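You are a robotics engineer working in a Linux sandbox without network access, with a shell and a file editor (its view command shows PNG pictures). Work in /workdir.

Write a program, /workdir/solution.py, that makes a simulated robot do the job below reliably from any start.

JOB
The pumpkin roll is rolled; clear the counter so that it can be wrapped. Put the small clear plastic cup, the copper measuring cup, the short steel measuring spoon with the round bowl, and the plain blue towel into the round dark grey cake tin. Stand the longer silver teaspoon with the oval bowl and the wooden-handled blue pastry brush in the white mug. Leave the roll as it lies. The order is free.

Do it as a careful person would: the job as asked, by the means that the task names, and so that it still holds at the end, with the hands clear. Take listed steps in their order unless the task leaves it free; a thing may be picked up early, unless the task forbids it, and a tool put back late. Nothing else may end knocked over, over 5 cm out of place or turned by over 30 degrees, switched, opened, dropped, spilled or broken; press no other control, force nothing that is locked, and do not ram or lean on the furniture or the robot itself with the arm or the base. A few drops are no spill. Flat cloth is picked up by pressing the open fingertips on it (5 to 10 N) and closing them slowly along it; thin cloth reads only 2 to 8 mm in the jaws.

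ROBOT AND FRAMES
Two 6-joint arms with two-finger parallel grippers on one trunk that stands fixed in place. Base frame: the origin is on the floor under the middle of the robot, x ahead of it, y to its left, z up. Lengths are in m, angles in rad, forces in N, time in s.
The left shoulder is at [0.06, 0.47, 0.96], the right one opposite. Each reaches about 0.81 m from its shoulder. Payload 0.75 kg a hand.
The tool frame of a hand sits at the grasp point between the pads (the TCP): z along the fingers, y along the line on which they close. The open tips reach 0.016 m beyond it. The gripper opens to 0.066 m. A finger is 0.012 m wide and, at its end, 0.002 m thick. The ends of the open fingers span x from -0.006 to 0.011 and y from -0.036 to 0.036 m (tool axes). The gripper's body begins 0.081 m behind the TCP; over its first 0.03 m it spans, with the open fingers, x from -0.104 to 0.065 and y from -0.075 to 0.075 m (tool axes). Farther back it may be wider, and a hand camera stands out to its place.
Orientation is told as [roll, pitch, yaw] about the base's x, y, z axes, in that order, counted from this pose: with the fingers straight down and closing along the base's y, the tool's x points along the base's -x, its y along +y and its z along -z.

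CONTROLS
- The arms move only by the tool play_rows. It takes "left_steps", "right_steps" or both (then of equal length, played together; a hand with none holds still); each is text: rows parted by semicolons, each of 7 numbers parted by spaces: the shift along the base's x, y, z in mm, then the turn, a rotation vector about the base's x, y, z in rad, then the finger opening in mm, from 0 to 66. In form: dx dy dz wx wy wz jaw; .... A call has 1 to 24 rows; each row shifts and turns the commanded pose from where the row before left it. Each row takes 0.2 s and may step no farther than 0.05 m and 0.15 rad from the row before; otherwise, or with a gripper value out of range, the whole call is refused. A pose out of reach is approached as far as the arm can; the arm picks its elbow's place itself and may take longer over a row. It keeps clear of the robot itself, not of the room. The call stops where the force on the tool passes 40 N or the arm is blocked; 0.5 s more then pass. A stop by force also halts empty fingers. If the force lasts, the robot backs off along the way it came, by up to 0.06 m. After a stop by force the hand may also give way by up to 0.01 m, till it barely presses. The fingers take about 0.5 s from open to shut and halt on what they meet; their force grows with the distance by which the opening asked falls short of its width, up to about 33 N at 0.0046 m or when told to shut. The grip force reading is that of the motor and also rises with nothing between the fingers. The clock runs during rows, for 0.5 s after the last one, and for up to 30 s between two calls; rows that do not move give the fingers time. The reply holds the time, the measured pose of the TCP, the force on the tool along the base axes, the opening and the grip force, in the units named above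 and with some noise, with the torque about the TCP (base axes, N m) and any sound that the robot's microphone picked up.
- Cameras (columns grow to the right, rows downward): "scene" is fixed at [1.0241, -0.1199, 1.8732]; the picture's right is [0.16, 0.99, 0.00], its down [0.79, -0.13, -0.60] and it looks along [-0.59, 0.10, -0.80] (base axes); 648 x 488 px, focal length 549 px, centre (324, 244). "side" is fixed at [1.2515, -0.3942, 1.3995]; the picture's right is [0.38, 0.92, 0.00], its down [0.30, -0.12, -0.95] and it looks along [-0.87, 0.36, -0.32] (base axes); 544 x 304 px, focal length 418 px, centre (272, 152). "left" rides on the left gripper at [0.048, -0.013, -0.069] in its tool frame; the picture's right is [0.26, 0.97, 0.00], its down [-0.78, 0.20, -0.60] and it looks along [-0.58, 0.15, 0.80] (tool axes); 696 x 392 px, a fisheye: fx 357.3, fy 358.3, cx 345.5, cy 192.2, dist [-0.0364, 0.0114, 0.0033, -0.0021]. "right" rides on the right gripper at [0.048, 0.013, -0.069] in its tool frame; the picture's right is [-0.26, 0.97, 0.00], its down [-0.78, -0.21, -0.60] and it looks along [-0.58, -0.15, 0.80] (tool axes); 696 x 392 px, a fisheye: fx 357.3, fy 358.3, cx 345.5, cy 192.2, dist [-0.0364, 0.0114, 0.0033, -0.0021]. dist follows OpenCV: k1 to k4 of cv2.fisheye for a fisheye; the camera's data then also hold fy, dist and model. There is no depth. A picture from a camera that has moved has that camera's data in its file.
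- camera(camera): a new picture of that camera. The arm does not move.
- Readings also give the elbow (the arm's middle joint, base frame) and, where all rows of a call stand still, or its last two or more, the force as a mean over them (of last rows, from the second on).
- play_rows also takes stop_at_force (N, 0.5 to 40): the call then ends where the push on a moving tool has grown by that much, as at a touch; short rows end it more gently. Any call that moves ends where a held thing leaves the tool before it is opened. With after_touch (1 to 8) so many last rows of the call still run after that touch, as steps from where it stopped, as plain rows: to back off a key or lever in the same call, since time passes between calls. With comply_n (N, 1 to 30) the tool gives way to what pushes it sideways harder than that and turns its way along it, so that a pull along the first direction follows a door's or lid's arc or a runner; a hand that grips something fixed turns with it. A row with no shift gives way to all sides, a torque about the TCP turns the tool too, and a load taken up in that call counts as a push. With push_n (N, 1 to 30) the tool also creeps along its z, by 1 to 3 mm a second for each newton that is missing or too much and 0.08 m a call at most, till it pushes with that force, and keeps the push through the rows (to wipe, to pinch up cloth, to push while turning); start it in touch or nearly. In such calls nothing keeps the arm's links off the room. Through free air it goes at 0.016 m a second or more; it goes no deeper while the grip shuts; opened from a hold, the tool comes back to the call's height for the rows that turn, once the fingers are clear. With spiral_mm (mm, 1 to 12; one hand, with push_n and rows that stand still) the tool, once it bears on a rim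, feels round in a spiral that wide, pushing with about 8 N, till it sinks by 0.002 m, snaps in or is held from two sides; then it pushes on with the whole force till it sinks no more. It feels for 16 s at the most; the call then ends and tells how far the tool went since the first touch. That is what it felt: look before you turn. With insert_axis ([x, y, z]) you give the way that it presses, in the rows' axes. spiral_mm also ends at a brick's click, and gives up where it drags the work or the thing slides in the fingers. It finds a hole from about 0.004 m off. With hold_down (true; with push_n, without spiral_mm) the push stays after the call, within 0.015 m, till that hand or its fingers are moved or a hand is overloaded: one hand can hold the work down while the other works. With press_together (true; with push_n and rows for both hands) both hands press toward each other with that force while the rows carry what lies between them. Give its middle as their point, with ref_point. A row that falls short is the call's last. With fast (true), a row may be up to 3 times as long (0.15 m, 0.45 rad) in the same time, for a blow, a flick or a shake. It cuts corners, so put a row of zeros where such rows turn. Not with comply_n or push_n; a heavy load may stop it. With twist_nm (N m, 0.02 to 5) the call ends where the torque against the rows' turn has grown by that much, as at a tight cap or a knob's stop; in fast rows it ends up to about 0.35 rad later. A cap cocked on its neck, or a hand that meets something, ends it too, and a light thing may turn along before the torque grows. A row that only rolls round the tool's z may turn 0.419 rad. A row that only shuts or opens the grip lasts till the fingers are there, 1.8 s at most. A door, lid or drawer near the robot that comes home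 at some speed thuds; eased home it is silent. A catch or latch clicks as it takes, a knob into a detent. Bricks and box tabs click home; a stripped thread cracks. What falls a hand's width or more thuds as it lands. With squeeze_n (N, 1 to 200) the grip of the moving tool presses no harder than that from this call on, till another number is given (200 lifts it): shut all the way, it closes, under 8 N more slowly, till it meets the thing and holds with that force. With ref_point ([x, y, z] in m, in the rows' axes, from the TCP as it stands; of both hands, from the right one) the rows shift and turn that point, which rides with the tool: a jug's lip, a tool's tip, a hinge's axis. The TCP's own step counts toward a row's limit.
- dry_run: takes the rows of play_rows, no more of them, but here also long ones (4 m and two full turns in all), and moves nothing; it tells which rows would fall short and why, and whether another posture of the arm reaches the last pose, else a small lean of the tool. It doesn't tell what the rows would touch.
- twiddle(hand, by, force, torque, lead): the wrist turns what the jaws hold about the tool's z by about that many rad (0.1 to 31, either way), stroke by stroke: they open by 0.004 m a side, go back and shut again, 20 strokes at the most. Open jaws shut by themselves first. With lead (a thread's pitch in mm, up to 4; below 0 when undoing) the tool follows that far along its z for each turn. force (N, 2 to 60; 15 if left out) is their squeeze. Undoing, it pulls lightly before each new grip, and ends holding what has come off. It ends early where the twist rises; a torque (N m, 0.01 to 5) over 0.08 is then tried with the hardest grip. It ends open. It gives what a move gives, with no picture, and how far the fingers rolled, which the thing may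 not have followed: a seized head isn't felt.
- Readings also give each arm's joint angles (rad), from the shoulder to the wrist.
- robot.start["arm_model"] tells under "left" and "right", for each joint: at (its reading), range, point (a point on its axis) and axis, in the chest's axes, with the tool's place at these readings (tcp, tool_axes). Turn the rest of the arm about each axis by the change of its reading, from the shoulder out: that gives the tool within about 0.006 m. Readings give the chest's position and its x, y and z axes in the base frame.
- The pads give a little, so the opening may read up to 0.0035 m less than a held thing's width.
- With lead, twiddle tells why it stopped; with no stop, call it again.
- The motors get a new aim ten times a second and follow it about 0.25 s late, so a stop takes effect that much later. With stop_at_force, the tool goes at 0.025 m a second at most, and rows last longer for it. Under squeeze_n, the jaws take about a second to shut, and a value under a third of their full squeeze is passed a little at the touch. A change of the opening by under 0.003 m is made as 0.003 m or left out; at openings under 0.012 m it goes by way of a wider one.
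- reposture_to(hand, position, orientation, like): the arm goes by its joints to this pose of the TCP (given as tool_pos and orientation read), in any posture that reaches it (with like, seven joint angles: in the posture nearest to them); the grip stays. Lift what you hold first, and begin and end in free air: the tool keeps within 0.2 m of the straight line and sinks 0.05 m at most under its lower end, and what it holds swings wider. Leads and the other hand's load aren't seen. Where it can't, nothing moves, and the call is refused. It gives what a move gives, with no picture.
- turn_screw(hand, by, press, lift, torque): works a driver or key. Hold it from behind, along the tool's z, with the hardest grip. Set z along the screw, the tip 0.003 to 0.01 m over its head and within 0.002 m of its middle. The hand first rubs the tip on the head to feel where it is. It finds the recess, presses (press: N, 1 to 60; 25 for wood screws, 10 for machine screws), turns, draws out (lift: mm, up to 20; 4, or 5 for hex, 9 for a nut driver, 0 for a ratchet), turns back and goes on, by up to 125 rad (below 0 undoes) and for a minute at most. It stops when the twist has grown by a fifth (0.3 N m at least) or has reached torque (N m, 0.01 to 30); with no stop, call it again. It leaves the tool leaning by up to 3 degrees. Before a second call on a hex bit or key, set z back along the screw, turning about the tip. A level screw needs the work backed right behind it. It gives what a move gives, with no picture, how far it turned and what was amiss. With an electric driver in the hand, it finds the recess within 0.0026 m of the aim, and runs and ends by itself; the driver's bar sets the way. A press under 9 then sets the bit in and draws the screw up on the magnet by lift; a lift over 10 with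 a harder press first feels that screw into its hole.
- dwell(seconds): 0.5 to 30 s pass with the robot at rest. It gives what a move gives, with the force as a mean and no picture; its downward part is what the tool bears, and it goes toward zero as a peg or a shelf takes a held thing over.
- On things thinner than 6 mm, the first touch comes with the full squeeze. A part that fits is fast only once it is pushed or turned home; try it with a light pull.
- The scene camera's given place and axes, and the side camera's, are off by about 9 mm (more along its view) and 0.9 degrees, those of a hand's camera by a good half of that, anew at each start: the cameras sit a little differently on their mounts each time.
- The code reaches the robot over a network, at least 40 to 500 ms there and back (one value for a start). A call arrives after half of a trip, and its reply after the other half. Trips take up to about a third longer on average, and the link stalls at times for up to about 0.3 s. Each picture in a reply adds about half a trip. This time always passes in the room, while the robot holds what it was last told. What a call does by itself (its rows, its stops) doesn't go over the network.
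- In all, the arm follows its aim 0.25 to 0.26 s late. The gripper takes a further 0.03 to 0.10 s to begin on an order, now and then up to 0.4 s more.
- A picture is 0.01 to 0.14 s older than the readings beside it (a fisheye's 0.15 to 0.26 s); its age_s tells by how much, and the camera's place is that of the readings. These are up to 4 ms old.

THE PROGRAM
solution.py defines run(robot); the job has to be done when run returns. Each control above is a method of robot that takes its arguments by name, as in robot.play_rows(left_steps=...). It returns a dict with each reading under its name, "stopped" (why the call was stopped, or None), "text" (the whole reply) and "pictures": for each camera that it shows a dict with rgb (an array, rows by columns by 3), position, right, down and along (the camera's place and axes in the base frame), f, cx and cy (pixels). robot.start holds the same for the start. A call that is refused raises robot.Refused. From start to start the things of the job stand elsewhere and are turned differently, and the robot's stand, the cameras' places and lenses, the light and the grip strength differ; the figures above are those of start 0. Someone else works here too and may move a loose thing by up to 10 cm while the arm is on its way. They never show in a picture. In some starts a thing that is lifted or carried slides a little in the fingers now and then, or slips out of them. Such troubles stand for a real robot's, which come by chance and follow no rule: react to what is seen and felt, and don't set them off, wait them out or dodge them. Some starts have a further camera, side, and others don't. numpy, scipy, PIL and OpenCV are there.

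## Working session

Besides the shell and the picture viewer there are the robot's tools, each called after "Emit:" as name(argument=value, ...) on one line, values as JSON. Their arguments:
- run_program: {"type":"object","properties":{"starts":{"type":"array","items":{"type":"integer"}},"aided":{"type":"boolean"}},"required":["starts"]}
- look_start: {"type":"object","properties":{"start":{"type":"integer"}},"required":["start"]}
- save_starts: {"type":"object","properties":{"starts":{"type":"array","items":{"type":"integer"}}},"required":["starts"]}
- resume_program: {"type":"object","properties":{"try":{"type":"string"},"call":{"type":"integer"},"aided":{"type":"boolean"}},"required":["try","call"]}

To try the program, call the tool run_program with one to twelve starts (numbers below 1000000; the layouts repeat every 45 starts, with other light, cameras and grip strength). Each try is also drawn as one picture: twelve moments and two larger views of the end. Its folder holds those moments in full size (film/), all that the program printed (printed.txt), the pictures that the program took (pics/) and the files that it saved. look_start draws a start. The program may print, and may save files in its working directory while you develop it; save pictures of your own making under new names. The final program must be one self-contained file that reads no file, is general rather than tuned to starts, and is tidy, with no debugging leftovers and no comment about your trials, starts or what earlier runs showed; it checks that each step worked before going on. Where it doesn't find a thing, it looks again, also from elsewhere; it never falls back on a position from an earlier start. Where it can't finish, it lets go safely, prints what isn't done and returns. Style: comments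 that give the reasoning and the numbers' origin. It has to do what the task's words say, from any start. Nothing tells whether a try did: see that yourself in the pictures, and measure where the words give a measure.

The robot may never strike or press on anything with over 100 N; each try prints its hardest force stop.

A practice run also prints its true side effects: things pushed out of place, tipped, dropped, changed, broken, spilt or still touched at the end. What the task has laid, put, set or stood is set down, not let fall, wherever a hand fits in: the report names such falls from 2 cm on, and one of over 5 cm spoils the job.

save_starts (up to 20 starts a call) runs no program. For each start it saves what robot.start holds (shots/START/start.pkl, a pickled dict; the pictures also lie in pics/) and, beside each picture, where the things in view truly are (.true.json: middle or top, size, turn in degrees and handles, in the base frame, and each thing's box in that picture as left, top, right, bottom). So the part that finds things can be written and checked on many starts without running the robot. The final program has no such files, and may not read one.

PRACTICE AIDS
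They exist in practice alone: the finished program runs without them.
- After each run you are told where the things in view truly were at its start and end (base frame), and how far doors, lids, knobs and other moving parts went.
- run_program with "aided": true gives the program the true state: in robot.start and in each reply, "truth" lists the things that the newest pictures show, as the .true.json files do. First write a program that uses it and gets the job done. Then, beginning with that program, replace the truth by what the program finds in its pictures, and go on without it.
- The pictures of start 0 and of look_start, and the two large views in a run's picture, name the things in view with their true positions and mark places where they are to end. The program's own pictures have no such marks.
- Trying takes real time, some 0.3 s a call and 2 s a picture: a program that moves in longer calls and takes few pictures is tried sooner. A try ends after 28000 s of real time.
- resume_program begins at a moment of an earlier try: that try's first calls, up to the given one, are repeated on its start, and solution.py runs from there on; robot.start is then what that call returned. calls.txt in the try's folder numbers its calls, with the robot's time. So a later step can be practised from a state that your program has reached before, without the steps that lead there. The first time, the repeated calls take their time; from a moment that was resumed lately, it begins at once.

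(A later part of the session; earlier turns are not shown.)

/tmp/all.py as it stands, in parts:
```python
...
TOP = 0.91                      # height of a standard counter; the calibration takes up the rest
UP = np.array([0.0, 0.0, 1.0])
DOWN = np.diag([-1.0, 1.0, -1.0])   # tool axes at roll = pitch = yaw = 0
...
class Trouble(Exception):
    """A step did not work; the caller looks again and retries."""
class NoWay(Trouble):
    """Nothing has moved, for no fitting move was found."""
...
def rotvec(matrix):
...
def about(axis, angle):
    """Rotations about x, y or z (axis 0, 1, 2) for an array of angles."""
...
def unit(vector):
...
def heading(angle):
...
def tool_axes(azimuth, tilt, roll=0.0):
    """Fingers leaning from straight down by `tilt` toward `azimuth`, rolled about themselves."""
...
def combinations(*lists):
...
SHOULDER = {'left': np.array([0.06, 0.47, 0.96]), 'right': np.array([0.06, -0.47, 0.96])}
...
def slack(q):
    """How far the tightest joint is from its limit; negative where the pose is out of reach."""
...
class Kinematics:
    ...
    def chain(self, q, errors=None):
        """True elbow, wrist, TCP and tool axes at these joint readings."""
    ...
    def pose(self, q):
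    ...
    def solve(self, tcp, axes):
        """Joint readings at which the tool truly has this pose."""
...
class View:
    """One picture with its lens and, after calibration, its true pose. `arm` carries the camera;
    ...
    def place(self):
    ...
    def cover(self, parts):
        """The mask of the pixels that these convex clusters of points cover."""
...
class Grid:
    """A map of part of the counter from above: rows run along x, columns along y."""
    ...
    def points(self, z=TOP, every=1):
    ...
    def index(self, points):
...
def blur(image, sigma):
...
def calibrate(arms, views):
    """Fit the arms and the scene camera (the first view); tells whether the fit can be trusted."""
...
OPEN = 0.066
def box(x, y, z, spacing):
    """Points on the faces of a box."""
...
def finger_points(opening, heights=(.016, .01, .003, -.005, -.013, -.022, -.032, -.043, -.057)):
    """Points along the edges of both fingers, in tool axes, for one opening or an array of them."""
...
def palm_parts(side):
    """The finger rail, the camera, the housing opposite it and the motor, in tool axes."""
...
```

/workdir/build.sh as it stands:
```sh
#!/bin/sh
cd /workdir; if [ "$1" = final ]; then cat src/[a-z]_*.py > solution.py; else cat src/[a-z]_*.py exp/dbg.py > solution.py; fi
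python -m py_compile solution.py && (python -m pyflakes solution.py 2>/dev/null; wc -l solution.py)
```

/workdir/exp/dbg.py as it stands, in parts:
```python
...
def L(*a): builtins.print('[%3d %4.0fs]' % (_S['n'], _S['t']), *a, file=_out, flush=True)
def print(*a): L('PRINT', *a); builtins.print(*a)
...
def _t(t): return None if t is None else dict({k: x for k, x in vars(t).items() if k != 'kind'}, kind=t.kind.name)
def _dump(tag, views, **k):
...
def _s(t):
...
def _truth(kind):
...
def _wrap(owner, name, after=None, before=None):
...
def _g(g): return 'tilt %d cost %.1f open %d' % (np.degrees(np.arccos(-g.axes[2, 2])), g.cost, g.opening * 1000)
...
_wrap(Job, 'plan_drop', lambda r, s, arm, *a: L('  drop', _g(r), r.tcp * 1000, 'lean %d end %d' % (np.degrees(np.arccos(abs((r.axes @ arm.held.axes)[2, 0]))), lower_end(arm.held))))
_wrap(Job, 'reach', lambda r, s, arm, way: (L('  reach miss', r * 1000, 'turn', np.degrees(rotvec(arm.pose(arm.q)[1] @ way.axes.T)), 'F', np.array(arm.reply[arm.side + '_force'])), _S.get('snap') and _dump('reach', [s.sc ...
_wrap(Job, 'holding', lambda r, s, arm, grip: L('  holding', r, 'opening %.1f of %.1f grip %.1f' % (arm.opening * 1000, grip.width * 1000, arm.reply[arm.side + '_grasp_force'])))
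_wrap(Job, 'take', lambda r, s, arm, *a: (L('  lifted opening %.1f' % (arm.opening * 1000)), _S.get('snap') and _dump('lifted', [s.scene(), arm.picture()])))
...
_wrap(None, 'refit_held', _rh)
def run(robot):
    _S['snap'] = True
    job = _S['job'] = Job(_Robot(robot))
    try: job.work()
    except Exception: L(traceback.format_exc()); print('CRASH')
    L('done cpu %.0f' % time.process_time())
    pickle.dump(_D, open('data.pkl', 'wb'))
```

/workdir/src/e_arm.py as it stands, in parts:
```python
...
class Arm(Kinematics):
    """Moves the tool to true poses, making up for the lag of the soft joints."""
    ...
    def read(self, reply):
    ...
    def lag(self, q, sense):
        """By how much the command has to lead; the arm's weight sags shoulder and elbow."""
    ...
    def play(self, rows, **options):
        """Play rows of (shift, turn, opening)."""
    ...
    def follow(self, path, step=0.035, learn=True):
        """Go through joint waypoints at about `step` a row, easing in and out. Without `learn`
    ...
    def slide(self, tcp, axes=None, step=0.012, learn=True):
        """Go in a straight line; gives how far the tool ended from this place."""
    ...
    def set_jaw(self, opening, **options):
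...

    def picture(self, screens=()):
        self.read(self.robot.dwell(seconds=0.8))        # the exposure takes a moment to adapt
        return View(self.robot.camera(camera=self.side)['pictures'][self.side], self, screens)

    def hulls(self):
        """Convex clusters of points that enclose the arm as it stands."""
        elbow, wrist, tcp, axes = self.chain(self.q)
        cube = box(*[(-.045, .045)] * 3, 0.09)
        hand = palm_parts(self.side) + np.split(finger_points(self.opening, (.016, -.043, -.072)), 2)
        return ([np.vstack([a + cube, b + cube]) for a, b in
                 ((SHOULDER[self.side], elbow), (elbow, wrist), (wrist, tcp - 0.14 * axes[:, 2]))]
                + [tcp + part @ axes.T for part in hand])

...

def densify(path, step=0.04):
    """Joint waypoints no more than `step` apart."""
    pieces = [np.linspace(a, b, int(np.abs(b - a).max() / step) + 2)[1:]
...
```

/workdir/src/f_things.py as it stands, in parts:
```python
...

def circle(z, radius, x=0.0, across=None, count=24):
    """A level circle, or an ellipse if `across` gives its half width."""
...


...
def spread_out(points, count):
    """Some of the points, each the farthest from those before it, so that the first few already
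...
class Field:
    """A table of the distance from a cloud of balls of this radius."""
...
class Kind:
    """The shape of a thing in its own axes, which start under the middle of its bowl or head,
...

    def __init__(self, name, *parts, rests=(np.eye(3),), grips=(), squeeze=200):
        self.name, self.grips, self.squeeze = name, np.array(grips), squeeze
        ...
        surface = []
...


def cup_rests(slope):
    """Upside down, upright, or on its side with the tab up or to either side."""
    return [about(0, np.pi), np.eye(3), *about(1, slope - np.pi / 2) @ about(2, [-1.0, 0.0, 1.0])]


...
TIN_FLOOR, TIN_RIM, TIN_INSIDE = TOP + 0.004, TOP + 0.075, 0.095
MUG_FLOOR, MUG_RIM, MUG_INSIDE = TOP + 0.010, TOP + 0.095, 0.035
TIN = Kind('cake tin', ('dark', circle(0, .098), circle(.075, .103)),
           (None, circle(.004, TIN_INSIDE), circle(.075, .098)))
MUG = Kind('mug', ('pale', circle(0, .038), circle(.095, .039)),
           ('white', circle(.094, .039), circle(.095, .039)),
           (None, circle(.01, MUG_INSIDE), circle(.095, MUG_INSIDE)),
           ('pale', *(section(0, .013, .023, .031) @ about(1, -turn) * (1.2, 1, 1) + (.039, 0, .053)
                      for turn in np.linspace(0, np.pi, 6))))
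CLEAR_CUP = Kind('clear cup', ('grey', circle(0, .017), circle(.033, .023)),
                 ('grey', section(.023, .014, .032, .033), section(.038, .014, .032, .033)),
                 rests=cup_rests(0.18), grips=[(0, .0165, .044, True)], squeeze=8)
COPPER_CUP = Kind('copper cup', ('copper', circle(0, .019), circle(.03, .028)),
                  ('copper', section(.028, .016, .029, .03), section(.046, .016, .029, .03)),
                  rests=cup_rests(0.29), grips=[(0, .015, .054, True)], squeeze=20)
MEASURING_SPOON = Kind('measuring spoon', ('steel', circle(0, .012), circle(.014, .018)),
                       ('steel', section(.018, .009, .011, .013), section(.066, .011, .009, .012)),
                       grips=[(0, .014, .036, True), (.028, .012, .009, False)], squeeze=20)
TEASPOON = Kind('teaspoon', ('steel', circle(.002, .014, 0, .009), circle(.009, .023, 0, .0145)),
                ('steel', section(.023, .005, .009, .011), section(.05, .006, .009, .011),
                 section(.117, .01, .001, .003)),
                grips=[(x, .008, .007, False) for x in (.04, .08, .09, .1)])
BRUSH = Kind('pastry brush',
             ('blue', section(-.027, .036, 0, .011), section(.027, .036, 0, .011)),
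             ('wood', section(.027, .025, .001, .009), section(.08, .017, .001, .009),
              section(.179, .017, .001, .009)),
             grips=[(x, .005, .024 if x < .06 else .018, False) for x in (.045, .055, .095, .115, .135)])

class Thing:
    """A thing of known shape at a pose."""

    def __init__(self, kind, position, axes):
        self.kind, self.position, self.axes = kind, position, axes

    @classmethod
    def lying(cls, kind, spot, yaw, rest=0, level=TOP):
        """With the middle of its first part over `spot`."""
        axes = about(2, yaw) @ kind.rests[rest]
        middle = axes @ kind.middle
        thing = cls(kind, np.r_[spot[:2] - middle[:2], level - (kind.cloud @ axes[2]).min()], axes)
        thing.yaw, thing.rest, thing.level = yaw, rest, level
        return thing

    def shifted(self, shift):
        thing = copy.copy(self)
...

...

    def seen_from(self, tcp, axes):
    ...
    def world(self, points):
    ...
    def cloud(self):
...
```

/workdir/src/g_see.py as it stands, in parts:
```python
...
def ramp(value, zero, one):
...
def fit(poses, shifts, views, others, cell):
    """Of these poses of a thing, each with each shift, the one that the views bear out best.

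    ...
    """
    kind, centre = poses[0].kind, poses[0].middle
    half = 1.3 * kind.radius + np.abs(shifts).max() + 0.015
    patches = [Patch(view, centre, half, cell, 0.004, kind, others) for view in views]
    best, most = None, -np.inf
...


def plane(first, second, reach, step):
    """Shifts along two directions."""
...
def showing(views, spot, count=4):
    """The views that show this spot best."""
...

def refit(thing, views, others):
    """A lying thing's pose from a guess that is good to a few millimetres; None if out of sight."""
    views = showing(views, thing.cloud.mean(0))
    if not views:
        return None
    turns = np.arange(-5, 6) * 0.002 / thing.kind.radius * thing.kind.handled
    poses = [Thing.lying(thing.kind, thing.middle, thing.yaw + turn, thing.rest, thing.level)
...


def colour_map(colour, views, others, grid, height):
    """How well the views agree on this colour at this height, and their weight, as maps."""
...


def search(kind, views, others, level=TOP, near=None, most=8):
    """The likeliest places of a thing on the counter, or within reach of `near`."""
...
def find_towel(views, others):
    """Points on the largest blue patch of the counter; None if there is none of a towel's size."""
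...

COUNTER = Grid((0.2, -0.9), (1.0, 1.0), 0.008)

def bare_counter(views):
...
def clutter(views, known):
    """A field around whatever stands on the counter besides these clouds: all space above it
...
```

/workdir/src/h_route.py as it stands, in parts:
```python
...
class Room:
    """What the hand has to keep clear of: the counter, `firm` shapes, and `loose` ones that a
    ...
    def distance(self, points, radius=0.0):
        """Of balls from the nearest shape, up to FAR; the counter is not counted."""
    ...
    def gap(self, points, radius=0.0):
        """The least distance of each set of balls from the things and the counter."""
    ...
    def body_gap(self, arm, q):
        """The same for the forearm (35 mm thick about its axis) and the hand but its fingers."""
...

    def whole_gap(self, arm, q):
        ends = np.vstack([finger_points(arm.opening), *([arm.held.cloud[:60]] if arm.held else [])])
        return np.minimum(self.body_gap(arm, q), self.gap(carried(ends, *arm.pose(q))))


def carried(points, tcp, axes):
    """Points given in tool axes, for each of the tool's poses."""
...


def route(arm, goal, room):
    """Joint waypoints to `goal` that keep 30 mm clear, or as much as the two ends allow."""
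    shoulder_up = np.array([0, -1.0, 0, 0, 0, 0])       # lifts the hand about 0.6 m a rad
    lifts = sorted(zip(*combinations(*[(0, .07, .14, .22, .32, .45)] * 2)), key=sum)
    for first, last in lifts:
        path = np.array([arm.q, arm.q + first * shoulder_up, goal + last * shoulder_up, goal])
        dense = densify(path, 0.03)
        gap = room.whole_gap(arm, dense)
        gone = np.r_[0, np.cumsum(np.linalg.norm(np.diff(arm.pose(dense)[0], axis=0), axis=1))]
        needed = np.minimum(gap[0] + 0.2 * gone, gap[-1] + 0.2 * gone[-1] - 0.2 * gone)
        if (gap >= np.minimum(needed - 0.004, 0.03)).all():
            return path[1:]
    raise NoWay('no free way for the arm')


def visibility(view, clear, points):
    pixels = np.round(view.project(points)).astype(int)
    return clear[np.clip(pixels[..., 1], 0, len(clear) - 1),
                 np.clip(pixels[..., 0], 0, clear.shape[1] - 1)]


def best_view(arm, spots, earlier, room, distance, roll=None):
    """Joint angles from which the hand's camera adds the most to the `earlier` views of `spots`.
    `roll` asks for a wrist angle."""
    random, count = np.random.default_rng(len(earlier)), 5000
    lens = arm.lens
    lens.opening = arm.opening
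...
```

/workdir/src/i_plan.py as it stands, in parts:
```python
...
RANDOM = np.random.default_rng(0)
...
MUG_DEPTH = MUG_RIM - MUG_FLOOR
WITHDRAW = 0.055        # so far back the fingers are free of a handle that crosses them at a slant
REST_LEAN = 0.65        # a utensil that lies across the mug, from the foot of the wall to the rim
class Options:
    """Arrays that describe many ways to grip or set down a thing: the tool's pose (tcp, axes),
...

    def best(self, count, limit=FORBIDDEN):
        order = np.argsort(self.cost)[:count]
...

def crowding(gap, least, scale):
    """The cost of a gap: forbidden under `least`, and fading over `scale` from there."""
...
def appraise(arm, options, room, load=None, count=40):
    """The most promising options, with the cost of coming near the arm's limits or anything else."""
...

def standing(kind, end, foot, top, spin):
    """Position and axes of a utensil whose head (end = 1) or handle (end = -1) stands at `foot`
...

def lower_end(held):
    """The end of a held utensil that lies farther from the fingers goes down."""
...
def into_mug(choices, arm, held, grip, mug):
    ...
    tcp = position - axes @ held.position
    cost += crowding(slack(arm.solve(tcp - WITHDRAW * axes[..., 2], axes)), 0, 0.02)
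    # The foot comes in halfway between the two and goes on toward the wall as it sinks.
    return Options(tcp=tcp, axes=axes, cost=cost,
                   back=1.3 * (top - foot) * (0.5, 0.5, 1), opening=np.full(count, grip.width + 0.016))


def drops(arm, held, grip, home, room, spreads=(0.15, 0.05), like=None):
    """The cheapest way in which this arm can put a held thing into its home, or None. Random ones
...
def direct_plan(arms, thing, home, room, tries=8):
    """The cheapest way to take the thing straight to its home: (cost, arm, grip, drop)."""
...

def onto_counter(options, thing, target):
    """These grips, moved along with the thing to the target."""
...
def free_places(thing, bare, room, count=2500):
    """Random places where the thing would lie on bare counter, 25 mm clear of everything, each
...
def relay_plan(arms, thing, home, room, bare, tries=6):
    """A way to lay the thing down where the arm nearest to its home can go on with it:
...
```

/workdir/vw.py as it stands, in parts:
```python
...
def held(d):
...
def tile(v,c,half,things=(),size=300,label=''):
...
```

View /tmp/m1.png

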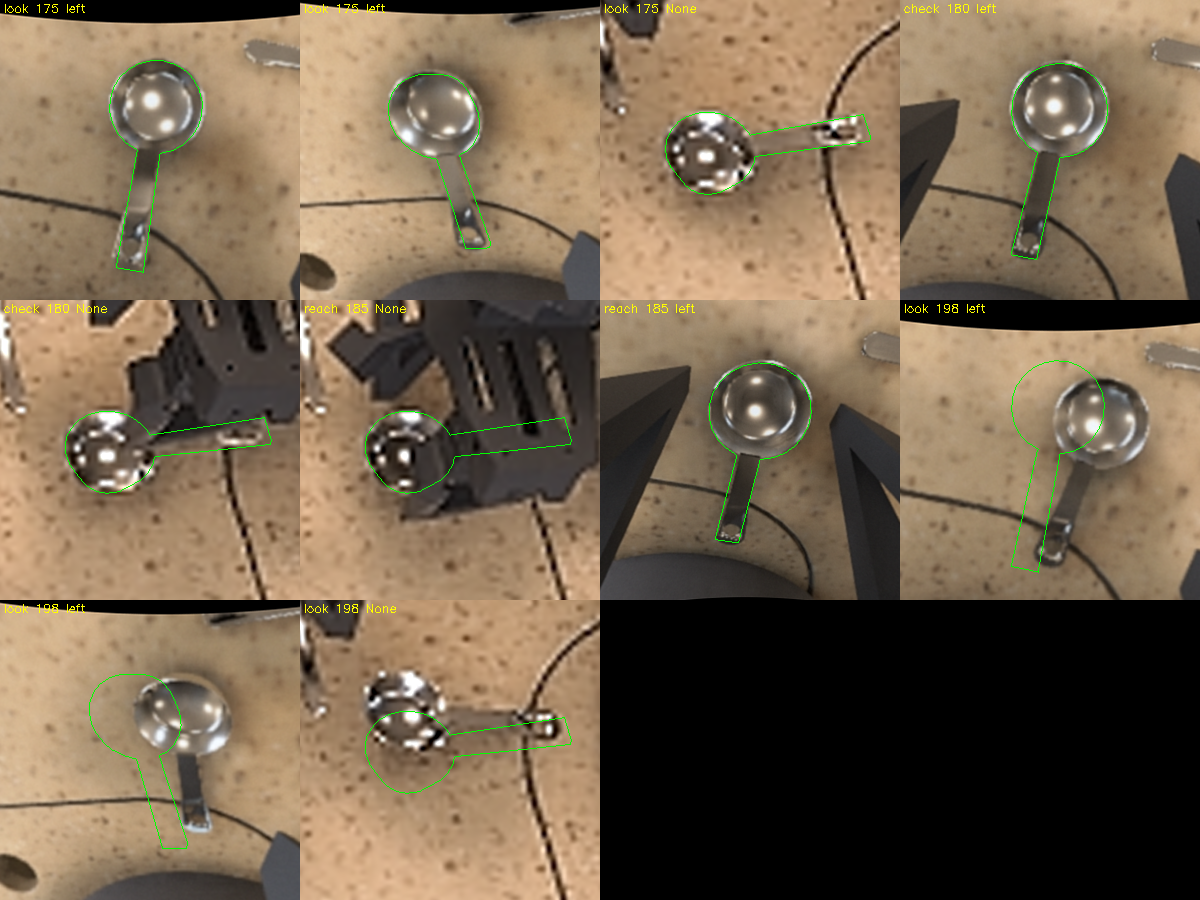

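View /tmp/m.png

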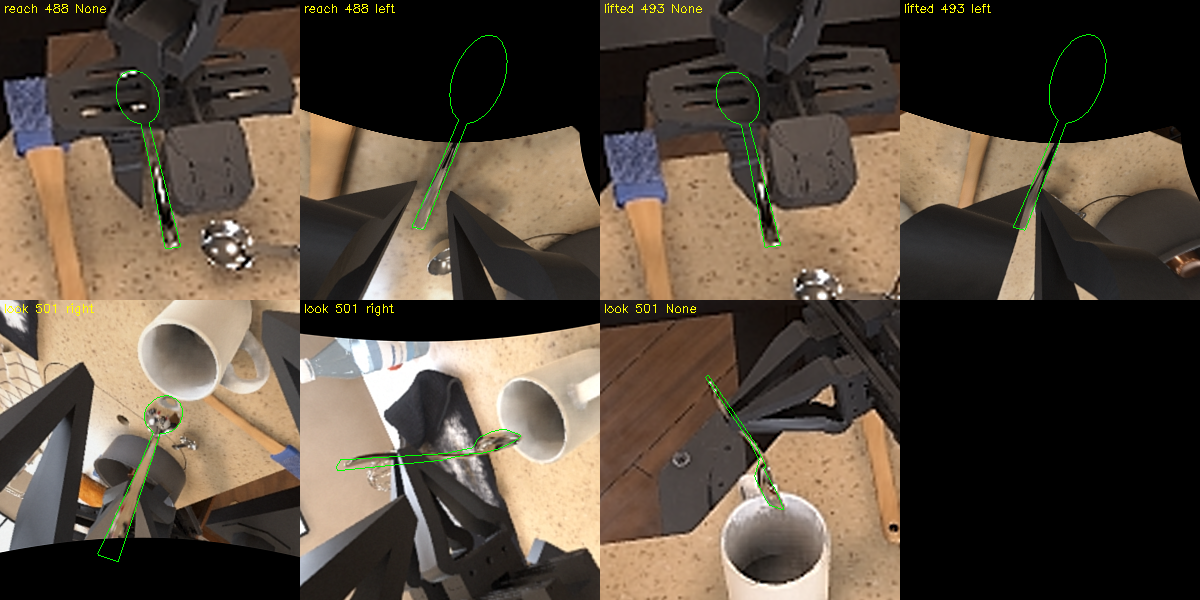

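```bash
cd /workdir && python - <<'E'
def sub(f,a,b,n=1):
    s=open(f).read(); assert a in s,(f,a); open(f,'w').write(s.replace(a,b,n))
f='src/f_things.py'
sub(f,'''    """Upside down, upright, or on its side with the tab up or to either side."""
    return [about(0, np.pi), np.eye(3), *about(1, slope - np.pi / 2) @ about(2, [-1.0, 0.0, 1.0])]''',
'''    """Upside down, upright, or on its side, rolled at most until its tab meets the counter."""
    return [FLIPPED, LEVEL, *about(1, slope - np.pi / 2) @ about(2, np.linspace(-2.03, 2.03, 7))]''')
sub(f,'''def circle(''','''LEVEL, FLIPPED = np.eye(3), about(0, np.pi)


def circle(''')
sub(f,"rests=(np.eye(3),)","rests=(LEVEL,)")
sub(f,"grips=[(0, .014, .036, True), (.028, .012, .009, False)], squeeze=20)","rests=(LEVEL, about(1, 0.2), FLIPPED),\n                       grips=[(x, .011, .009, False) for x in (.033, .04, .05)])")
sub(f,"grips=[(x, .008, .007, False) for x in (.04, .08, .09, .1)])","rests=(LEVEL, FLIPPED), grips=[(x, .008, .007, False) for x in (.04, .08, .09, .1)])")
sub(f,'''

class Thing:''','''# The towel as it hangs from the fingers, in tool axes.
TOWEL = Kind('towel', ('blue', circle(.016, .06, 0, .01), circle(.11, .08, 0, .04)))


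class Thing:''')
f='src/g_see.py'
sub(f,'''def refit(thing, views, others):
    """A lying thing's pose from a guess that is good to a few millimetres; None if out of sight."""
    views = showing(views, thing.cloud.mean(0))
    if not views:
        return None
''','''def refit(thing, views, others):
    """A lying thing's pose from a guess that is good to a few millimetres; None if out of sight."""
    views = showing(views, thing.cloud.mean(0))
    if not views:
        return None
''')
sub(f,'''def colour_map(''','''def changes(before, after, mug):
    """The later of two views from one place, with every colour standing for what has changed.
    Polished steel has no colour of its own in the air or in the mug, but it does show this way."""
    ratio = np.log(blur(np.float32(after.rgb), 0.8) + 15) - np.log(blur(np.float32(before.rgb), 0.8) + 15)
    # Exposure and shadows change broadly, and the median over 80 pixels takes that out.
    broad = cv2.medianBlur(np.uint8(np.clip(ratio[::4, ::4] * 100 + 128, 0, 255)), 21)
    ratio -= cv2.resize(np.float32(broad) / 100 - 1.28, ratio.shape[1::-1])
    view = copy.copy(after)
    view.colours = dict.fromkeys(after.colours, ramp(np.abs(ratio).max(-1), 0.05, 0.25))
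    wall = after.cover(mug.hulls[:1]) & (1 - after.cover(mug.hulls[1:2]))
    view.clear = before.clear & after.clear & (1 - wall)
    return view


def fit_held(held, tcp, axes, views):
    """Where a thing in the fingers truly is: it can only have slid and turned between the pads."""
    turns = sorted(np.arange(-0.6, 0.61, 0.015), key=abs)
    return fit([held.carried(tcp, axes @ about(1, turn)) for turn in turns],
               plane(axes[:, 0], axes[:, 2], 0.015, 0.001), views, (), 0.001)


def fit_standing(kind, end, mug, views):
    """The pose of a utensil that stands on this end in the mug and leans on its rim."""
    best = None
    for azimuth, foot, spin in (np.arange(0, 2 * np.pi, 0.2), (-.03, -.015, 0), (0, np.pi / 2)), (None,) * 3:
        if best:
            azimuth = best.azimuth + np.arange(-0.15, 0.16, 0.05)
            foot, spin = best.foot + np.array([-0.006, 0, 0.006]), np.arange(8) * np.pi / 4
        poses = [Thing.leaning(kind, end, mug, *choice) for choice in zip(*combinations(azimuth, foot, spin))]
        best = fit(poses, plane(*np.eye(3)[:2], 0.008, 0.001), views, (), 0.001)
    return best


def colour_map(''')
sub(f,'''    kind, centre = poses[0].kind, poses[0].middle
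    half = 1.3 * kind.radius + np.abs(shifts).max() + 0.015
''','''    kind, corners = poses[0].kind, np.vstack([pose.world(pose.kind.cloud[:12]) for pose in poses])
    centre = (corners.min(0) + corners.max(0)) / 2
    half = 1.2 * np.linalg.norm(corners - centre, axis=1).max() + np.abs(shifts).max() + 0.015
''')
# standing moves to the things
s=open('src/i_plan.py').read()
a=s.index('def standing('); b=s.index('def lower_end')
st=s[a:b]; open('src/i_plan.py','w').write(s[:a]+s[b:])
sub('src/f_things.py','class Thing:',st+'class Thing:')
sub('src/f_things.py','''    def shifted(self''','''    @classmethod
    def leaning(cls, kind, end, mug, azimuth, foot, spin):
        """Against the mug's rim at `azimuth`, its lower end `foot` from the middle toward there."""
        axis, side = mug.middle * (1, 1, 0), heading(azimuth)
        thing = cls(kind, *standing(kind, end, axis + foot * side + MUG_FLOOR * UP,
                                    axis + (MUG_INSIDE - 0.004) * side + MUG_RIM * UP, azimuth + spin))
        thing.azimuth, thing.foot = azimuth, foot
        return thing

    def shifted(self''')
f='src/i_plan.py'
sub(f,'''    cost += crowding(slack(arm.solve(tcp - WITHDRAW * axes[..., 2], axes)), 0, 0.02)
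    # The foot comes in halfway between the two and goes on toward the wall as it sinks.
    return Options(tcp=tcp, axes=axes, cost=cost,
                   back=1.3 * (top - foot) * (0.5, 0.5, 1), opening=np.full(count, grip.width + 0.016))
''','''    # The foot comes in halfway between the two and goes on toward the wall as it sinks.
    back = 1.3 * (top - foot) * (0.5, 0.5, 1)
    withdrawn = np.array([tcp, tcp + back]) - WITHDRAW * axes[..., 2]
    cost += crowding(slack(arm.solve(withdrawn, axes)).min(0), 0, 0.02)
    return Options(tcp=tcp, axes=axes, back=back, opening=np.full(count, grip.width + 0.016), cost=cost)
''')
sub(f,"WITHDRAW = 0.055        #","WITHDRAW = 0.06         #")
sub(f,'''def onto_counter(''','''def pinches(towel, level, count=3000):
    """Ways to pinch up the towel: at its middle, closing along its long side. It then hangs
    as a fold that is only as wide as its short side, and so fits into the tin."""
    middle = towel.mean(0)
    x, y, _ = np.linalg.svd(towel - middle, full_matrices=False)[2][0]
    dx, dy, turn, pitch = RANDOM.normal(0, 1, (4, count)) * RANDOM.uniform(0, 2, count)
    azimuth = np.arctan2(-x, y) + np.pi * RANDOM.integers(2, size=count) + 0.3 * turn
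    tcp = np.c_[middle[0] + 0.012 * dx, middle[1] + 0.012 * dy, np.full(count, level + 0.026)]
    return Options(tcp=tcp, axes=tool_axes(azimuth, 0.15 * pitch), back=np.tile(0.05 * UP, (count, 1)),
                   opening=np.full(count, OPEN), cost=dx ** 2 + dy ** 2 + turn ** 2 + pitch ** 2)


def towel_drops(tin, count=4000):
    """Ways to lower the hanging towel into the middle of the tin, as far as the fingers can go."""
    offset = RANDOM.uniform(-1, 1, (count, 3)) * (0.015, 0.015, 0.025) + 0.025 * UP
    tilt, azimuth, roll = RANDOM.uniform((0, -1.5, -np.pi), (0.8, 1.5, np.pi), (count, 3)).T
    # At the hover its hem is 15 mm above the rim.
    tcp = tin.middle * (1, 1, 0) + (TOP + 0.05) * UP + offset
    back = (TIN_RIM + 0.125 - tcp[:, 2:]) * UP
    cost = ((offset / (0.01, 0.01, 0.02)) ** 2).sum(1) + 3 * tilt ** 2
    return Options(tcp=tcp, axes=tool_axes(azimuth, tilt, roll), back=back,
                   opening=np.full(count, 0.035), cost=cost)


def onto_counter(''')
sub(f,'''    def best(self, count''','''    def alone(self):
        """One option, as an array of one."""
        return Options(**{name: np.array([value]) for name, value in vars(self).items()})

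    def best(self, count''')
f='src/h_route.py'
s=open(f).read()
a=s.index('    def whole_gap'); b=s.index('def carried')
s=s[:a]+'''    def whole_gap(self, arm, q):
        return np.minimum(self.body_gap(arm, q), self.gap(carried(arm.tip(), *arm.pose(q))))


'''+s[b:]
a=s.index('def route('); b=s.index('def visibility')
s=s[:a]+'''def route(arm, goal, room):
    """Joint waypoints to `goal` that keep 30 mm clear, or as much as the two ends allow. If they
    can, they also pass higher than the mug, for it may be moved while the arm is on its way."""
    shoulder_up = np.array([0, -1.0, 0, 0, 0, 0])       # lifts the hand about 0.6 m a rad
    lifts = sorted(zip(*combinations(*[(0, .07, .14, .22, .32, .45)] * 2)), key=sum)
    clear = []
    for first, last in lifts:
        path = np.array([arm.q, arm.q + first * shoulder_up, goal + last * shoulder_up, goal])
        dense = densify(path, 0.03)
        tcp, axes = arm.pose(dense)
        gone = np.r_[0, np.cumsum(np.linalg.norm(np.diff(tcp, axis=0), axis=1))]

        def keeps(values, slope, enough):
            needed = np.minimum(values[0] + slope * gone, values[-1] + slope * (gone[-1] - gone))
            return (values >= np.minimum(needed - 0.004, enough)).all()

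        if keeps(room.whole_gap(arm, dense), 0.2, 0.03):
            clear.append(path[1:])
            if keeps(carried(arm.tip(), tcp, axes)[..., 2].min(1), 0.5, MUG_RIM + 0.01):
                return path[1:]
    if not clear:
        raise NoWay('no free way for the %s arm' % arm.side)
    return clear[0]


'''+s[b:]
open(f,'w').write(s)
f='src/e_arm.py'
s=open(f).read()
a=s.index('    def hulls(self)'); b=s.index('def densify')
s=s[:a]+'''    def tip(self):
        """Points on the fingers and on what they hold, in tool axes."""
        return np.vstack([finger_points(self.opening)] + ([self.held.cloud[:60]] if self.held else []))

    def hulls(self):
        """Convex clusters of points that enclose the arm as it stands."""
        elbow, wrist, tcp, axes = self.chain(self.q)
        cube = box(*[(-.045, .045)] * 3, 0.09)
        hand = palm_parts(self.side) + np.split(finger_points(self.opening, (.016, -.043, -.072)), 2)
        return ([np.vstack([a + cube, b + cube]) for a, b in
                 ((SHOULDER[self.side], elbow), (elbow, wrist), (wrist, tcp - 0.14 * axes[:, 2]))]
                + [tcp + part @ axes.T for part in hand])

    def field(self, *postures):
        """Around the arm as it stands, and in these postures too."""
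        elbow, wrist, tcp, axes = self.chain(np.array([self.q, *postures]))
        joints = [SHOULDER[self.side] + 0 * tcp, elbow, wrist, tcp - 0.14 * axes[..., 2]]
        links = np.linspace(joints[:-1], joints[1:], 16).reshape(-1, 1, 3) + box(*[(-.03, .03)] * 3, 0.03)
        hand = carried(np.vstack([self.palm, self.tip()]), tcp, axes)
        return Field(np.vstack([*links, *hand]), 0.01, 0.015)


'''+s[b:]
open(f,'w').write(s)
E
cat > src/j_watch.py <<'E'


# ---------------------------------------------------------------- keeping track of the counter

# Here the hands hide nothing of the counter from the scene camera.
PARKING = {'left': np.array([0.30, 0.42, 1.17]), 'right': np.array([0.30, -0.40, 1.17])}
# The stretch of counter that each hand's camera surveys: its ends in x and in y.
BEAT = {'left': ((0.36, 0.70), (-0.1, 0.3)), 'right': ((0.42, 0.72), (-0.28, 0.12))}
HOME = {CLEAR_CUP: TIN, COPPER_CUP: TIN, MEASURING_SPOON: TIN, TEASPOON: MUG, BRUSH: MUG}


def sure(thing, least=0.38):
    """In two close views a thing scores 0.42 or more and a look-alike 0.37 at most."""
    return thing is not None and thing.score > least and thing.seen > 0.8


def spots_over(x, y, spacing=0.03):
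    return np.stack(combinations(np.arange(*x, spacing), np.arange(*y, spacing), [TOP]), -1)


def apart(a, b):
    """Seen from above."""
    return np.linalg.norm((a - b)[..., :2], axis=-1)


class Kitchen:
    """The two arms, what is known of the counter, and the ways to look at it."""

    def __init__(self, robot):
        self.robot = robot
        self.arms = [Arm(robot, side) for side in SHOULDER]
        self.things = {}            # by kind, as last seen; not what is in a hand
        self.stowed = set()         # the kinds that are in their homes
        self.lost = set()           # those that are no longer where they were last seen
        self.towel = None           # points on it
        self.nudge = np.zeros(6)    # of the scene camera
        # Until the counter has been surveyed, all of it counts as taken up to the mug's height.
        self.clutter = Field(box((0.3, 0.9), (-0.6, 0.8), (TOP, MUG_RIM), 0.02), 0.02)
        self.surveyed, self.ours = [], []

    def others(self, *kinds):
        return [thing for kind, thing in self.things.items() if kind not in kinds]

    def room(self, arm=None, without=None, postures=()):
        """What is in the way. For a given arm that includes the other one, also in `postures`."""
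        beside = [other.field(*postures) for other in self.arms if arm and other is not arm]
        return Room([self.clutter] + beside + self.others(without, *self.stowed),
                    [self.things[kind] for kind in self.stowed])

    def move(self, arm, goal):
        arm.follow(route(arm, goal, self.room(arm)))

    def park(self, but=None):
        """Take the free arms out of the way."""
        for arm in self.arms:
            if arm is not but and not arm.parked and not arm.held:
                self.move(arm, arm.solve(PARKING[arm.side], DOWN))
                arm.parked = True

    def screens(self, but=None, loads=True):
        """What hides the counter from the cameras."""
        hulls = [hull for arm in self.arms if arm is not but for hull in arm.hulls()]
        return hulls + [hull for arm in self.arms if arm.held and loads
                        for hull in arm.held.carried(*arm.pose(arm.q)).hulls]

    def scene(self, loads=True):
        view = View(self.robot.camera(camera='scene')['pictures']['scene'], None, self.screens(None, loads))
        view.nudge = self.nudge
        view.place()
        return view

    def picture(self, arm, loads=True):
        return arm.picture(self.screens(arm, loads))

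    def look(self, spots, count=2, distance=0.19):
        """New views of these spots, by a free hand if one can see them, and by the scene camera."""
        def reluctance(arm):
            return apart(spots.mean(0), SHOULDER[arm.side]) + 0.15 * arm.parked + 10 * bool(arm.held)

        views = []
        for arm in sorted(self.arms, key=reluctance):
            with suppress(NoWay):
                while len(views) < count:
                    self.park(but=arm)
                    self.move(arm, best_view(arm, spots, views, self.room(arm), distance))
                    views.append(self.picture(arm))
        return views + [self.scene()]

    def tour(self, rolls, earlier=()):
        """Views of all the counter; different wrist angles tell the errors of the joints apart."""
        views = []
        for arm in self.arms:
            self.park(but=arm)
            for roll in rolls:
                own = [view for view in [*earlier, *views] if view.arm is arm]
                with suppress(NoWay):
                    self.move(arm, best_view(arm, spots_over(*BEAT[arm.side]), own, self.room(arm), 0.24, roll))
                    views.append(self.picture(arm))
        self.park()
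        return views

    def survey(self):
        """Calibrate the arms on a round of pictures, and find everything in these."""
        views = []
        for _ in range(3):
            views += self.tour((0, 1.3, 2.5, 0.6, -1.3, -2.5, -0.6), views)
            scene = self.scene()
            if calibrate(self.arms, [scene] + views):
                break
        else:
            raise Trouble('the cameras could not be calibrated')
        self.nudge, views = scene.nudge, [scene] + views
        # The large and the colourful first: they then cannot be taken for one of the spoons.
        for kind in TIN, MUG, BRUSH, COPPER_CUP, TEASPOON, MEASURING_SPOON, CLEAR_CUP:
            found = search(kind, views, self.others())
            if found and found[0].score > 0.25:
                self.things[kind] = found[0]
            if not found or not sure(found[0]):
                self.lost.add(kind)
        self.towel = find_towel(views, self.others())
        self.ours = [thing.cloud for thing in self.others()] + [self.towel] * (self.towel is not None)
        self.surveyed, self.clutter = views, clutter(views, self.ours)
        self.check([scene])

    def note(self, thing):
        """Take down a thing's new pose; what is in it has moved along."""
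        kind, before = thing.kind, self.things.get(thing.kind, thing)
        for inside in self.stowed:
            if HOME.get(inside) is kind:
                self.things[inside] = self.things[inside].shifted(thing.middle - before.middle)
        self.things[kind] = thing
        if self.clutter.distance(thing.cloud).min() < 0:      # the survey took it for clutter
            self.ours.append(thing.cloud)
            self.clutter = clutter(self.surveyed, self.ours)

    def check(self, views):
        """Bring the things on the counter up to date; tells whether none of them has gone."""
        in_place = True
        for kind in [kind for kind in self.things if kind not in self.stowed | self.lost]:
            thing, others = self.things[kind], self.others(kind, *[TIN] * self.in_tin(kind))
            again = refit(thing, views, others)
            if sure(again):
                # A partial view must not spoil a pose that it bears out nearly as well.
                if fit([thing], np.zeros((1, 3)), views, others, 0.001).score < 0.8 * again.score:
                    self.note(again)
            elif again and again.seen > 0.2 and again.score < 0.12:
                in_place = False
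                self.lost.add(kind)
                for guess in search(kind, views, others, near=thing.middle)[:1]:
                    if guess.score > 0.25:
                        self.note(guess)
        return in_place

    def in_tin(self, kind):
        return self.things[kind].level == TIN_FLOOR

    def search_tin(self, kind, views):
        """The thing in the tin, or None. On its dark floor everything scores about half as much."""
        tin = self.things[TIN]
        for thing in search(kind, views, self.others(kind, TIN), TIN_FLOOR, tin.middle):
            if thing.score > 0.16 and apart(thing.cloud, tin.middle).max() < TIN_INSIDE + 0.015:
                return thing
        return None

    def suspects(self, kind):
        """Where a thing may be: where it was, what the scene camera shows, what a new tour shows."""
        last = [self.things[kind]] if kind in self.things else []
        if kind not in self.lost:
            yield from last
        self.park()
        shown = search(kind, [self.scene()], self.others(kind))[:2]
        yield from shown[:1] + last + shown[1:]
        yield from search(kind, self.tour((0, 1.3, -1.3)) + [self.scene()], self.others(kind))[:2]

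    def locate(self, kind):
        """Find a thing by new, close views."""
        last = self.things.get(kind)
        for suspect in self.suspects(kind):
            views = self.look(suspect.cloud[:20])
            found = search(kind, views, self.others(kind, *self.lost), near=suspect.middle, most=5)
            thing = found[0] if found else None
            # Near where it was last seen, a poorer likeness will do.
            if not sure(thing, 0.3 if thing and last and apart(thing.middle, last.middle) < 0.15 else 0.38):
                fallen = kind in HOME and TIN in self.things and apart(suspect.middle, self.things[TIN].middle) < 0.16
                thing = self.search_tin(kind, views) if fallen else None
            if thing:
                self.note(thing)
                self.lost.discard(kind)
                self.check(views)
                return
        self.things.pop(kind, None)
        self.lost.discard(kind)
        raise Trouble('the %s was not found' % kind.name)

    def catch_up(self):
        """Find whatever has been moved, for it may be in the way."""
        for kind in sorted(self.lost, key=lambda kind: -kind.radius):
            try:
                self.locate(kind)
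            except Trouble as trouble:
                print(trouble)

    def home(self, kind):
        home = HOME.get(kind, TIN)
        if home not in self.things:
            self.locate(home)
        return self.things[home]

    def locate_towel(self):
        """Points on the towel, from a hand's view: the scene camera alone is up to 15 mm off."""
        for attempt in range(3):
            if attempt or self.towel is None:
                self.park()
                views = [self.scene()] + (self.tour((0, 1.3, -1.3)) if attempt == 2 else [])
                self.towel = find_towel(views, self.others(TIN))
            if self.towel is not None:
                guess, views = self.towel.mean(0), self.look(spread_out(self.towel, 30), 1, 0.24)
                self.towel = find_towel(views, self.others(TIN, *self.stowed - {BRUSH}))
                if self.towel is not None and apart(self.towel.mean(0), guess) < 0.03:
                    return self.check(views)
        raise Trouble('the towel was not found')
E
cat > src/k_job.py <<'E'


# ---------------------------------------------------------------- the job

class Moved(Trouble):
    """Someone has moved something while the hand was on its way."""


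class Job(Kitchen):

    def confirm(self, *views):
        if not self.check([*views, self.scene()]):
            raise Moved('someone has moved the ' + ', '.join(kind.name for kind in self.lost))

    def reach(self, arm, way):
        """From the hover to the end of the way; a halt on the way takes out the joints' lag."""
        arm.slide(way.tcp + 0.015 * unit(way.back), way.axes, 0.015)
        return arm.slide(way.tcp, way.axes, 0.006, learn=False)

    def take(self, arm, grip, thing):
        kind = thing.kind
        self.park(but=arm)
        arm.set_jaw(grip.opening, squeeze_n=200)
        self.move(arm, grip.q[-1])
        self.confirm(self.picture(arm))
        shift = self.things[kind].world((grip.point - thing.position) @ thing.axes) - grip.point
        way = copy.copy(grip)
        way.tcp = grip.tcp + shift
        try:
            miss = self.reach(arm, way)
            if np.linalg.norm(miss) > 0.008:
                raise Trouble('the fingers did not get to the %s' % kind.name)
            arm.set_jaw(0, squeeze_n=kind.squeeze)
            # The pads give by up to 3.5 mm, and a tapered thing is taken a little lower or higher.
            if not max(grip.width - 0.014, 0.003) < arm.opening < grip.width + 0.008:
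                raise Trouble('the fingers missed the %s' % kind.name)
        except Trouble:
            arm.set_jaw(grip.opening)
            arm.slide(way.tcp + way.back, way.axes)
            raise
        # The fingers centre the thing between them, but it keeps its place along the pads.
        miss -= way.axes[:, 1] * (miss @ way.axes[:, 1])
        arm.held = self.things.pop(kind).seen_from(way.tcp + miss, way.axes)
        arm.slide(way.tcp + way.back, way.axes)

    def let_go(self, arm, opening):
        """Open the fingers; gives the thing as it was in them."""
        if not arm.holds():
            raise Trouble('the %s has slipped out' % arm.held.kind.name)
        thing, arm.held = arm.held.carried(*arm.pose(arm.q)), None
        self.expect(thing)
        arm.set_jaw(opening, squeeze_n=200)
        return thing

    def expect(self, thing):
        """Note that a thing has left the hand here, and has yet to be looked for."""
        if thing.kind is not TOWEL:
            self.things[thing.kind] = Thing.lying(thing.kind, thing.middle, 0)
            self.lost.add(thing.kind)

    def lay_down(self, arm, grip, thing, targets):
        """Lay the held thing, which lay as `thing`, on the first of the targets that can be reached."""
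        room = self.room()
        for target in targets:
            ways = appraise(arm, onto_counter(grip.alone(), thing, target), room, arm.held.cloud).best(1)
            if len(ways):
                self.move(arm, ways.q[0, -1])
                self.confirm()
                self.reach(arm, ways[0])
                self.let_go(arm, grip.opening)
                self.things[thing.kind] = target
                self.lost.discard(thing.kind)
                return arm.slide(ways.tcp[0] + ways.back[0], ways.axes[0])
        raise NoWay('no place to lay the %s down' % thing.kind.name)

    def plan_drop(self, arm, grip, like):
        home = self.home(arm.held.kind)
        drop = drops(arm, arm.held, grip, home, self.room(), like=like)
        if drop is None:
            raise NoWay('no way into the %s with this grip' % home.kind.name)
        return drop

    def put_in_tin(self, arm, grip, drop):
        kind = arm.held.kind
        drop = self.plan_drop(arm, grip, drop)
        self.move(arm, drop.q[-1])
        self.confirm()
        self.reach(arm, drop)
        thing = self.let_go(arm, drop.opening)
        arm.slide(drop.tcp + drop.back, drop.axes, 0.015)
        arm.set_jaw(OPEN)
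        self.settle(kind, self.search_tin(kind, self.look(thing.cloud[:20], 1)))

    def settle(self, kind, seen):
        if seen is None:
            raise Trouble('the %s is not seen in the %s' % (kind.name, HOME[kind].name))
        self.things[kind] = seen
        self.lost.discard(kind)
        self.stowed.add(kind)

    def put_in_mug(self, arm, grip, drop):
        """The other hand's camera stands by, and pictures from before show what is new in it."""
        kind, watcher = arm.held.kind, next(other for other in self.arms if other is not arm)

        def watch(loads=False):
            return [self.picture(watcher, loads)] * (not watcher.parked) + [self.scene(loads)]

        def news():
            return [changes(a, b, self.things[MUG]) for a, b in zip(before, watch())]

        drop = self.plan_drop(arm, grip, drop)
        hover = drop.tcp + drop.back
        self.move(arm, arm.solve(hover - WITHDRAW * drop.axes[:, 2], drop.axes))
        spots = np.vstack([arm.held.carried(*arm.pose(drop.q[i])).cloud[:12] for i in (1, -1)])
        with suppress(NoWay):
            room = self.room(watcher, postures=drop.q[::2])
            self.move(watcher, best_view(watcher, spots[spots[:, 2] > MUG_RIM], [], room, 0.22))
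        before = watch(loads=True)
        if not self.check(before):
            raise Moved('someone has moved something')
        for _ in range(3):
            self.move(arm, drop.q[-1])
            expected = arm.held.carried(*arm.pose(arm.q))
            seen = fit_held(arm.held, *arm.pose(arm.q), news())
            if seen.score < 0.25 or np.linalg.norm(seen.cloud - expected.cloud, axis=1).max() < 0.005:
                break
            arm.held = seen.seen_from(*arm.pose(arm.q))
            drop = self.plan_drop(arm, grip, drop)
        drop = self.plan_drop(arm, grip, drop)
        self.move(arm, drop.q[-1])
        self.reach(arm, drop)
        end = lower_end(arm.held)
        self.let_go(arm, drop.opening)
        arm.slide(drop.tcp - WITHDRAW * drop.axes[:, 2], drop.axes, 0.008)
        arm.set_jaw(OPEN)
        seen = fit_standing(kind, end, self.things[MUG], news())
        self.settle(kind, seen if seen.score > 0.1 else None)

    def deliver(self, arm, action):
        """Do something with the held thing, and again if the counter has changed meanwhile."""
        start = arm.q
        for _ in range(3):
            with suppress(Moved):
                self.park()
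                return action()
            self.park()
            self.move(arm, start)
            self.catch_up()
        raise Trouble('the counter keeps changing')

    def stow(self, kind):
        """Take a thing to its home, or to a place from which the way there is easier."""
        self.locate(kind)
        self.catch_up()
        home, thing, room = self.home(kind), self.things[kind], self.room(without=kind)
        if home.kind is TIN and self.in_tin(kind):
            return self.settle(kind, thing)
        cost, arm, grip, drop = direct_plan(self.arms, thing, home, room)
        put = self.put_in_tin if home.kind is TIN else self.put_in_mug
        action = lambda: put(arm, grip, drop)
        if cost > 8:
            self.park()
            relay = relay_plan(self.arms, thing, home, room, bare_counter([self.scene()]))
            if relay[0] + 1 < cost:
                _, arm, grip, target = relay
                action = lambda: self.lay_down(arm, grip, thing, [target])
        if arm is None:
            raise NoWay('no way to take the %s to the %s' % (kind.name, home.kind.name))
        self.take(arm, grip, thing)
        try:
            self.deliver(arm, action)
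        except Trouble:
            if arm.holds():
                places = free_places(thing, bare_counter([self.scene()]), self.room())
                places = sorted(places, key=lambda place: place[1] + 10 * apart(place[0].middle, thing.middle))
                self.deliver(arm, lambda: self.lay_down(arm, grip, thing, [thing] + [place[0] for place in places]))
            raise

    def easiest(self, options, what):
        """The arm that does one of these the most easily, and its way."""
        ways = [(arm, appraise(arm, options, self.room()).best(1)) for arm in self.arms if arm.held or not any(
            other.held for other in self.arms)]
        ways = [(arm, way[0]) for arm, way in ways if len(way)]
        if not ways:
            raise NoWay('no way to ' + what)
        return min(ways, key=lambda pair: pair[1].cost)

    def stow_towel(self):
        self.locate_towel()
        self.catch_up()
        tin = self.home(TOWEL)
        level = TIN_RIM if apart(self.towel.mean(0), tin.middle) < TIN_INSIDE else TOP
        arm, pinch = self.easiest(pinches(self.towel, level), 'pinch up the towel')
        self.park(but=arm)
        arm.set_jaw(OPEN, squeeze_n=200)
        self.move(arm, pinch.q[-1])
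        scene = self.scene()
        self.confirm()
        arm.slide(pinch.tcp, pinch.axes)
        # As the task tells: press with 5 to 10 N, and close slowly along the cloth.
        still = np.zeros(3), np.zeros(3)
        arm.play([(*still, OPEN)] * (8 if level == TOP else 24), push_n=7)
        arm.play([(*still, jaw) for jaw in np.r_[OPEN, np.linspace(OPEN, 0, 17), 0, 0, 0, 0]], push_n=7)
        arm.jaw, arm.aim = 0, None
        arm.slide(pinch.tcp + pinch.back, pinch.axes, 0.015)
        arm.held = Thing(TOWEL, np.zeros(3), LEVEL)
        if not arm.holds():
            raise Trouble('the fingers did not get hold of the towel')
        arm.follow([arm.q - (0, 0.2, 0, 0, 0, 0)], 0.02)
        self.deliver(arm, lambda: self.put_towel(arm))

    def put_towel(self, arm):
        _, drop = self.easiest(towel_drops(self.home(TOWEL)), 'lower the towel into the tin')
        self.move(arm, drop.q[-1])
        self.confirm()
        arm.slide(drop.tcp, drop.axes, 0.015, learn=False)
        self.let_go(arm, drop.opening)
        arm.slide(drop.tcp + drop.back, drop.axes, 0.02)
        arm.set_jaw(OPEN)
        tin = self.things[TIN]
        views = self.look(tin.middle + circle(0.04, TIN_INSIDE), 1, 0.24)
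        inside, outside = towel_shares(views, tin, self.others(*set(self.things) - {BRUSH}))
        if inside < 0.004 or outside > 0.0005:
            raise Trouble('the towel is not all in the tin')
        self.towel_stowed = True

    def recover(self):
        """After trouble: empty, open hands."""
        for arm in self.arms:
            if arm.held:
                self.expect(arm.held.carried(*arm.pose(arm.q)))
                arm.held = None
            if arm.jaw < OPEN:
                arm.set_jaw(OPEN, squeeze_n=200)

    def attempt(self, step):
        try:
            step()
        except Trouble as trouble:
            print(trouble)
            self.recover()

    def work(self):
        self.survey()
        self.towel_stowed = False
        for _ in range(2):
            for kind in HOME:
                for _ in range(3):
                    if kind not in self.stowed:
                        self.attempt(lambda: self.stow(kind))
        for _ in range(3):
            if not self.towel_stowed:
                self.attempt(self.stow_towel)
        self.park()


def run(robot):
    Job(robot).work()
E
python - <<'E'
def sub(f,a,b,n=1):
    s=open(f).read(); assert a in s,(f,a); open(f,'w').write(s.replace(a,b,n))
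import os; os.chdir('/workdir')
sub('src/e_arm.py','''    def picture(self''','''    def holds(self):
        """Empty fingers shut to 0; the towel reads 2 mm or more."""
        return bool(self.held) and self.opening > 0.001 and 'left the tool' not in str(self.reply['stopped'])

    def picture(self''')
sub('src/g_see.py','''COUNTER = ''','''def towel_shares(views, tin, others):
    """The areas of blue that show inside and outside the tin's rim."""
    grid = Grid(tin.middle - 0.25, tin.middle + 0.25, 0.002)
    image, weights = colour_map('blue', views, others, grid, TIN_RIM)
    blue = cv2.morphologyEx(np.uint8((image > 0.6) & (weights > 0.03)), cv2.MORPH_OPEN, np.ones((3, 3)))
    radius = np.linalg.norm((grid.points() - tin.middle)[..., :2], axis=-1)
    return [blue[where].sum() * grid.cell ** 2 for where in (radius < TIN_INSIDE, radius > TIN_INSIDE + 0.015)]


COUNTER = ''')
sub('src/f_things.py','''    """A thing of known shape at a pose."""
''','''    """A thing of known shape at a pose."""

    level = None        # the height of what it lies on
''')
sub('src/k_job.py',"return [self.picture(watcher, loads)] * (not watcher.parked) + [self.scene(loads)]","return ([] if watcher.parked else [self.picture(watcher, loads)]) + [self.scene(loads)]")
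s=open('exp/dbg.py').read()
a=s.index("_wrap(Job, 'holding'"); b=s.index('def run(')
s=s[:a]+'''_wrap(Arm, 'set_jaw', lambda r, arm, o, **k: o == 0 and L('  shut opening %.1f grip %.1f' % (arm.opening * 1000, arm.reply[arm.side + '_grasp_force'])))
_wrap(Job, 'take', lambda r, s, arm, *a: (L('  lifted opening %.1f' % (arm.opening * 1000)), _S.get('snap') and _dump('lifted', [s.picture(arm, False)])))
_wrap(Job, 'let_go', None, lambda s, arm, o: L('  let go at opening %.1f' % (arm.opening * 1000)))
def _rh(r, held, tcp, axes, views):
    h = r.seen_from(tcp, axes); L('  in hand', _s(r), 'shift', (h.position - held.position) * 1000, 'turn', np.degrees(rotvec(h.axes @ held.axes.T)), _truth(r.kind), '%.0fs' % _S['dt']); _dump('held', views, fit=_t(r))
_wrap(None, 'fit_held', _rh)
_wrap(None, 'fit_standing', lambda r, kind, end, mug, views: (L('  standing', _s(r), 'az %d foot %d' % (np.degrees(r.azimuth), r.foot * 1000), r.cloud.mean(0) * 1000, _truth(kind), '%.0fs' % _S['dt']), _dump('standing', views, fit=_t(r))))
_wrap(None, 'changes', lambda r, a, b, mug: setattr(r, 'before', a.n))
_wrap(None, 'towel_shares', lambda r, *a: L('  towel cm2', np.array(r) * 1e4, _S['truth'].get('plain tea towel', {}).get('centre')))
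_wrap(Job, 'easiest', lambda r, s, o, what: L('  ', what, r[0].side, _g(r[1]), r[1].tcp * 1000))
_wrap(Job, 'stow_towel', None, lambda s: L('=== towel'))
'''+s[b:]
s=s.replace("n=v.n)","n=v.n, before=getattr(v, 'before', None))").replace("_dump('reach', [s.scene(), arm.picture()])","not arm.held and _dump('reach', [s.picture(arm)])")
open('exp/dbg.py','w').write(s)
E
./build.sh
```

```text
1953 solution.py
```

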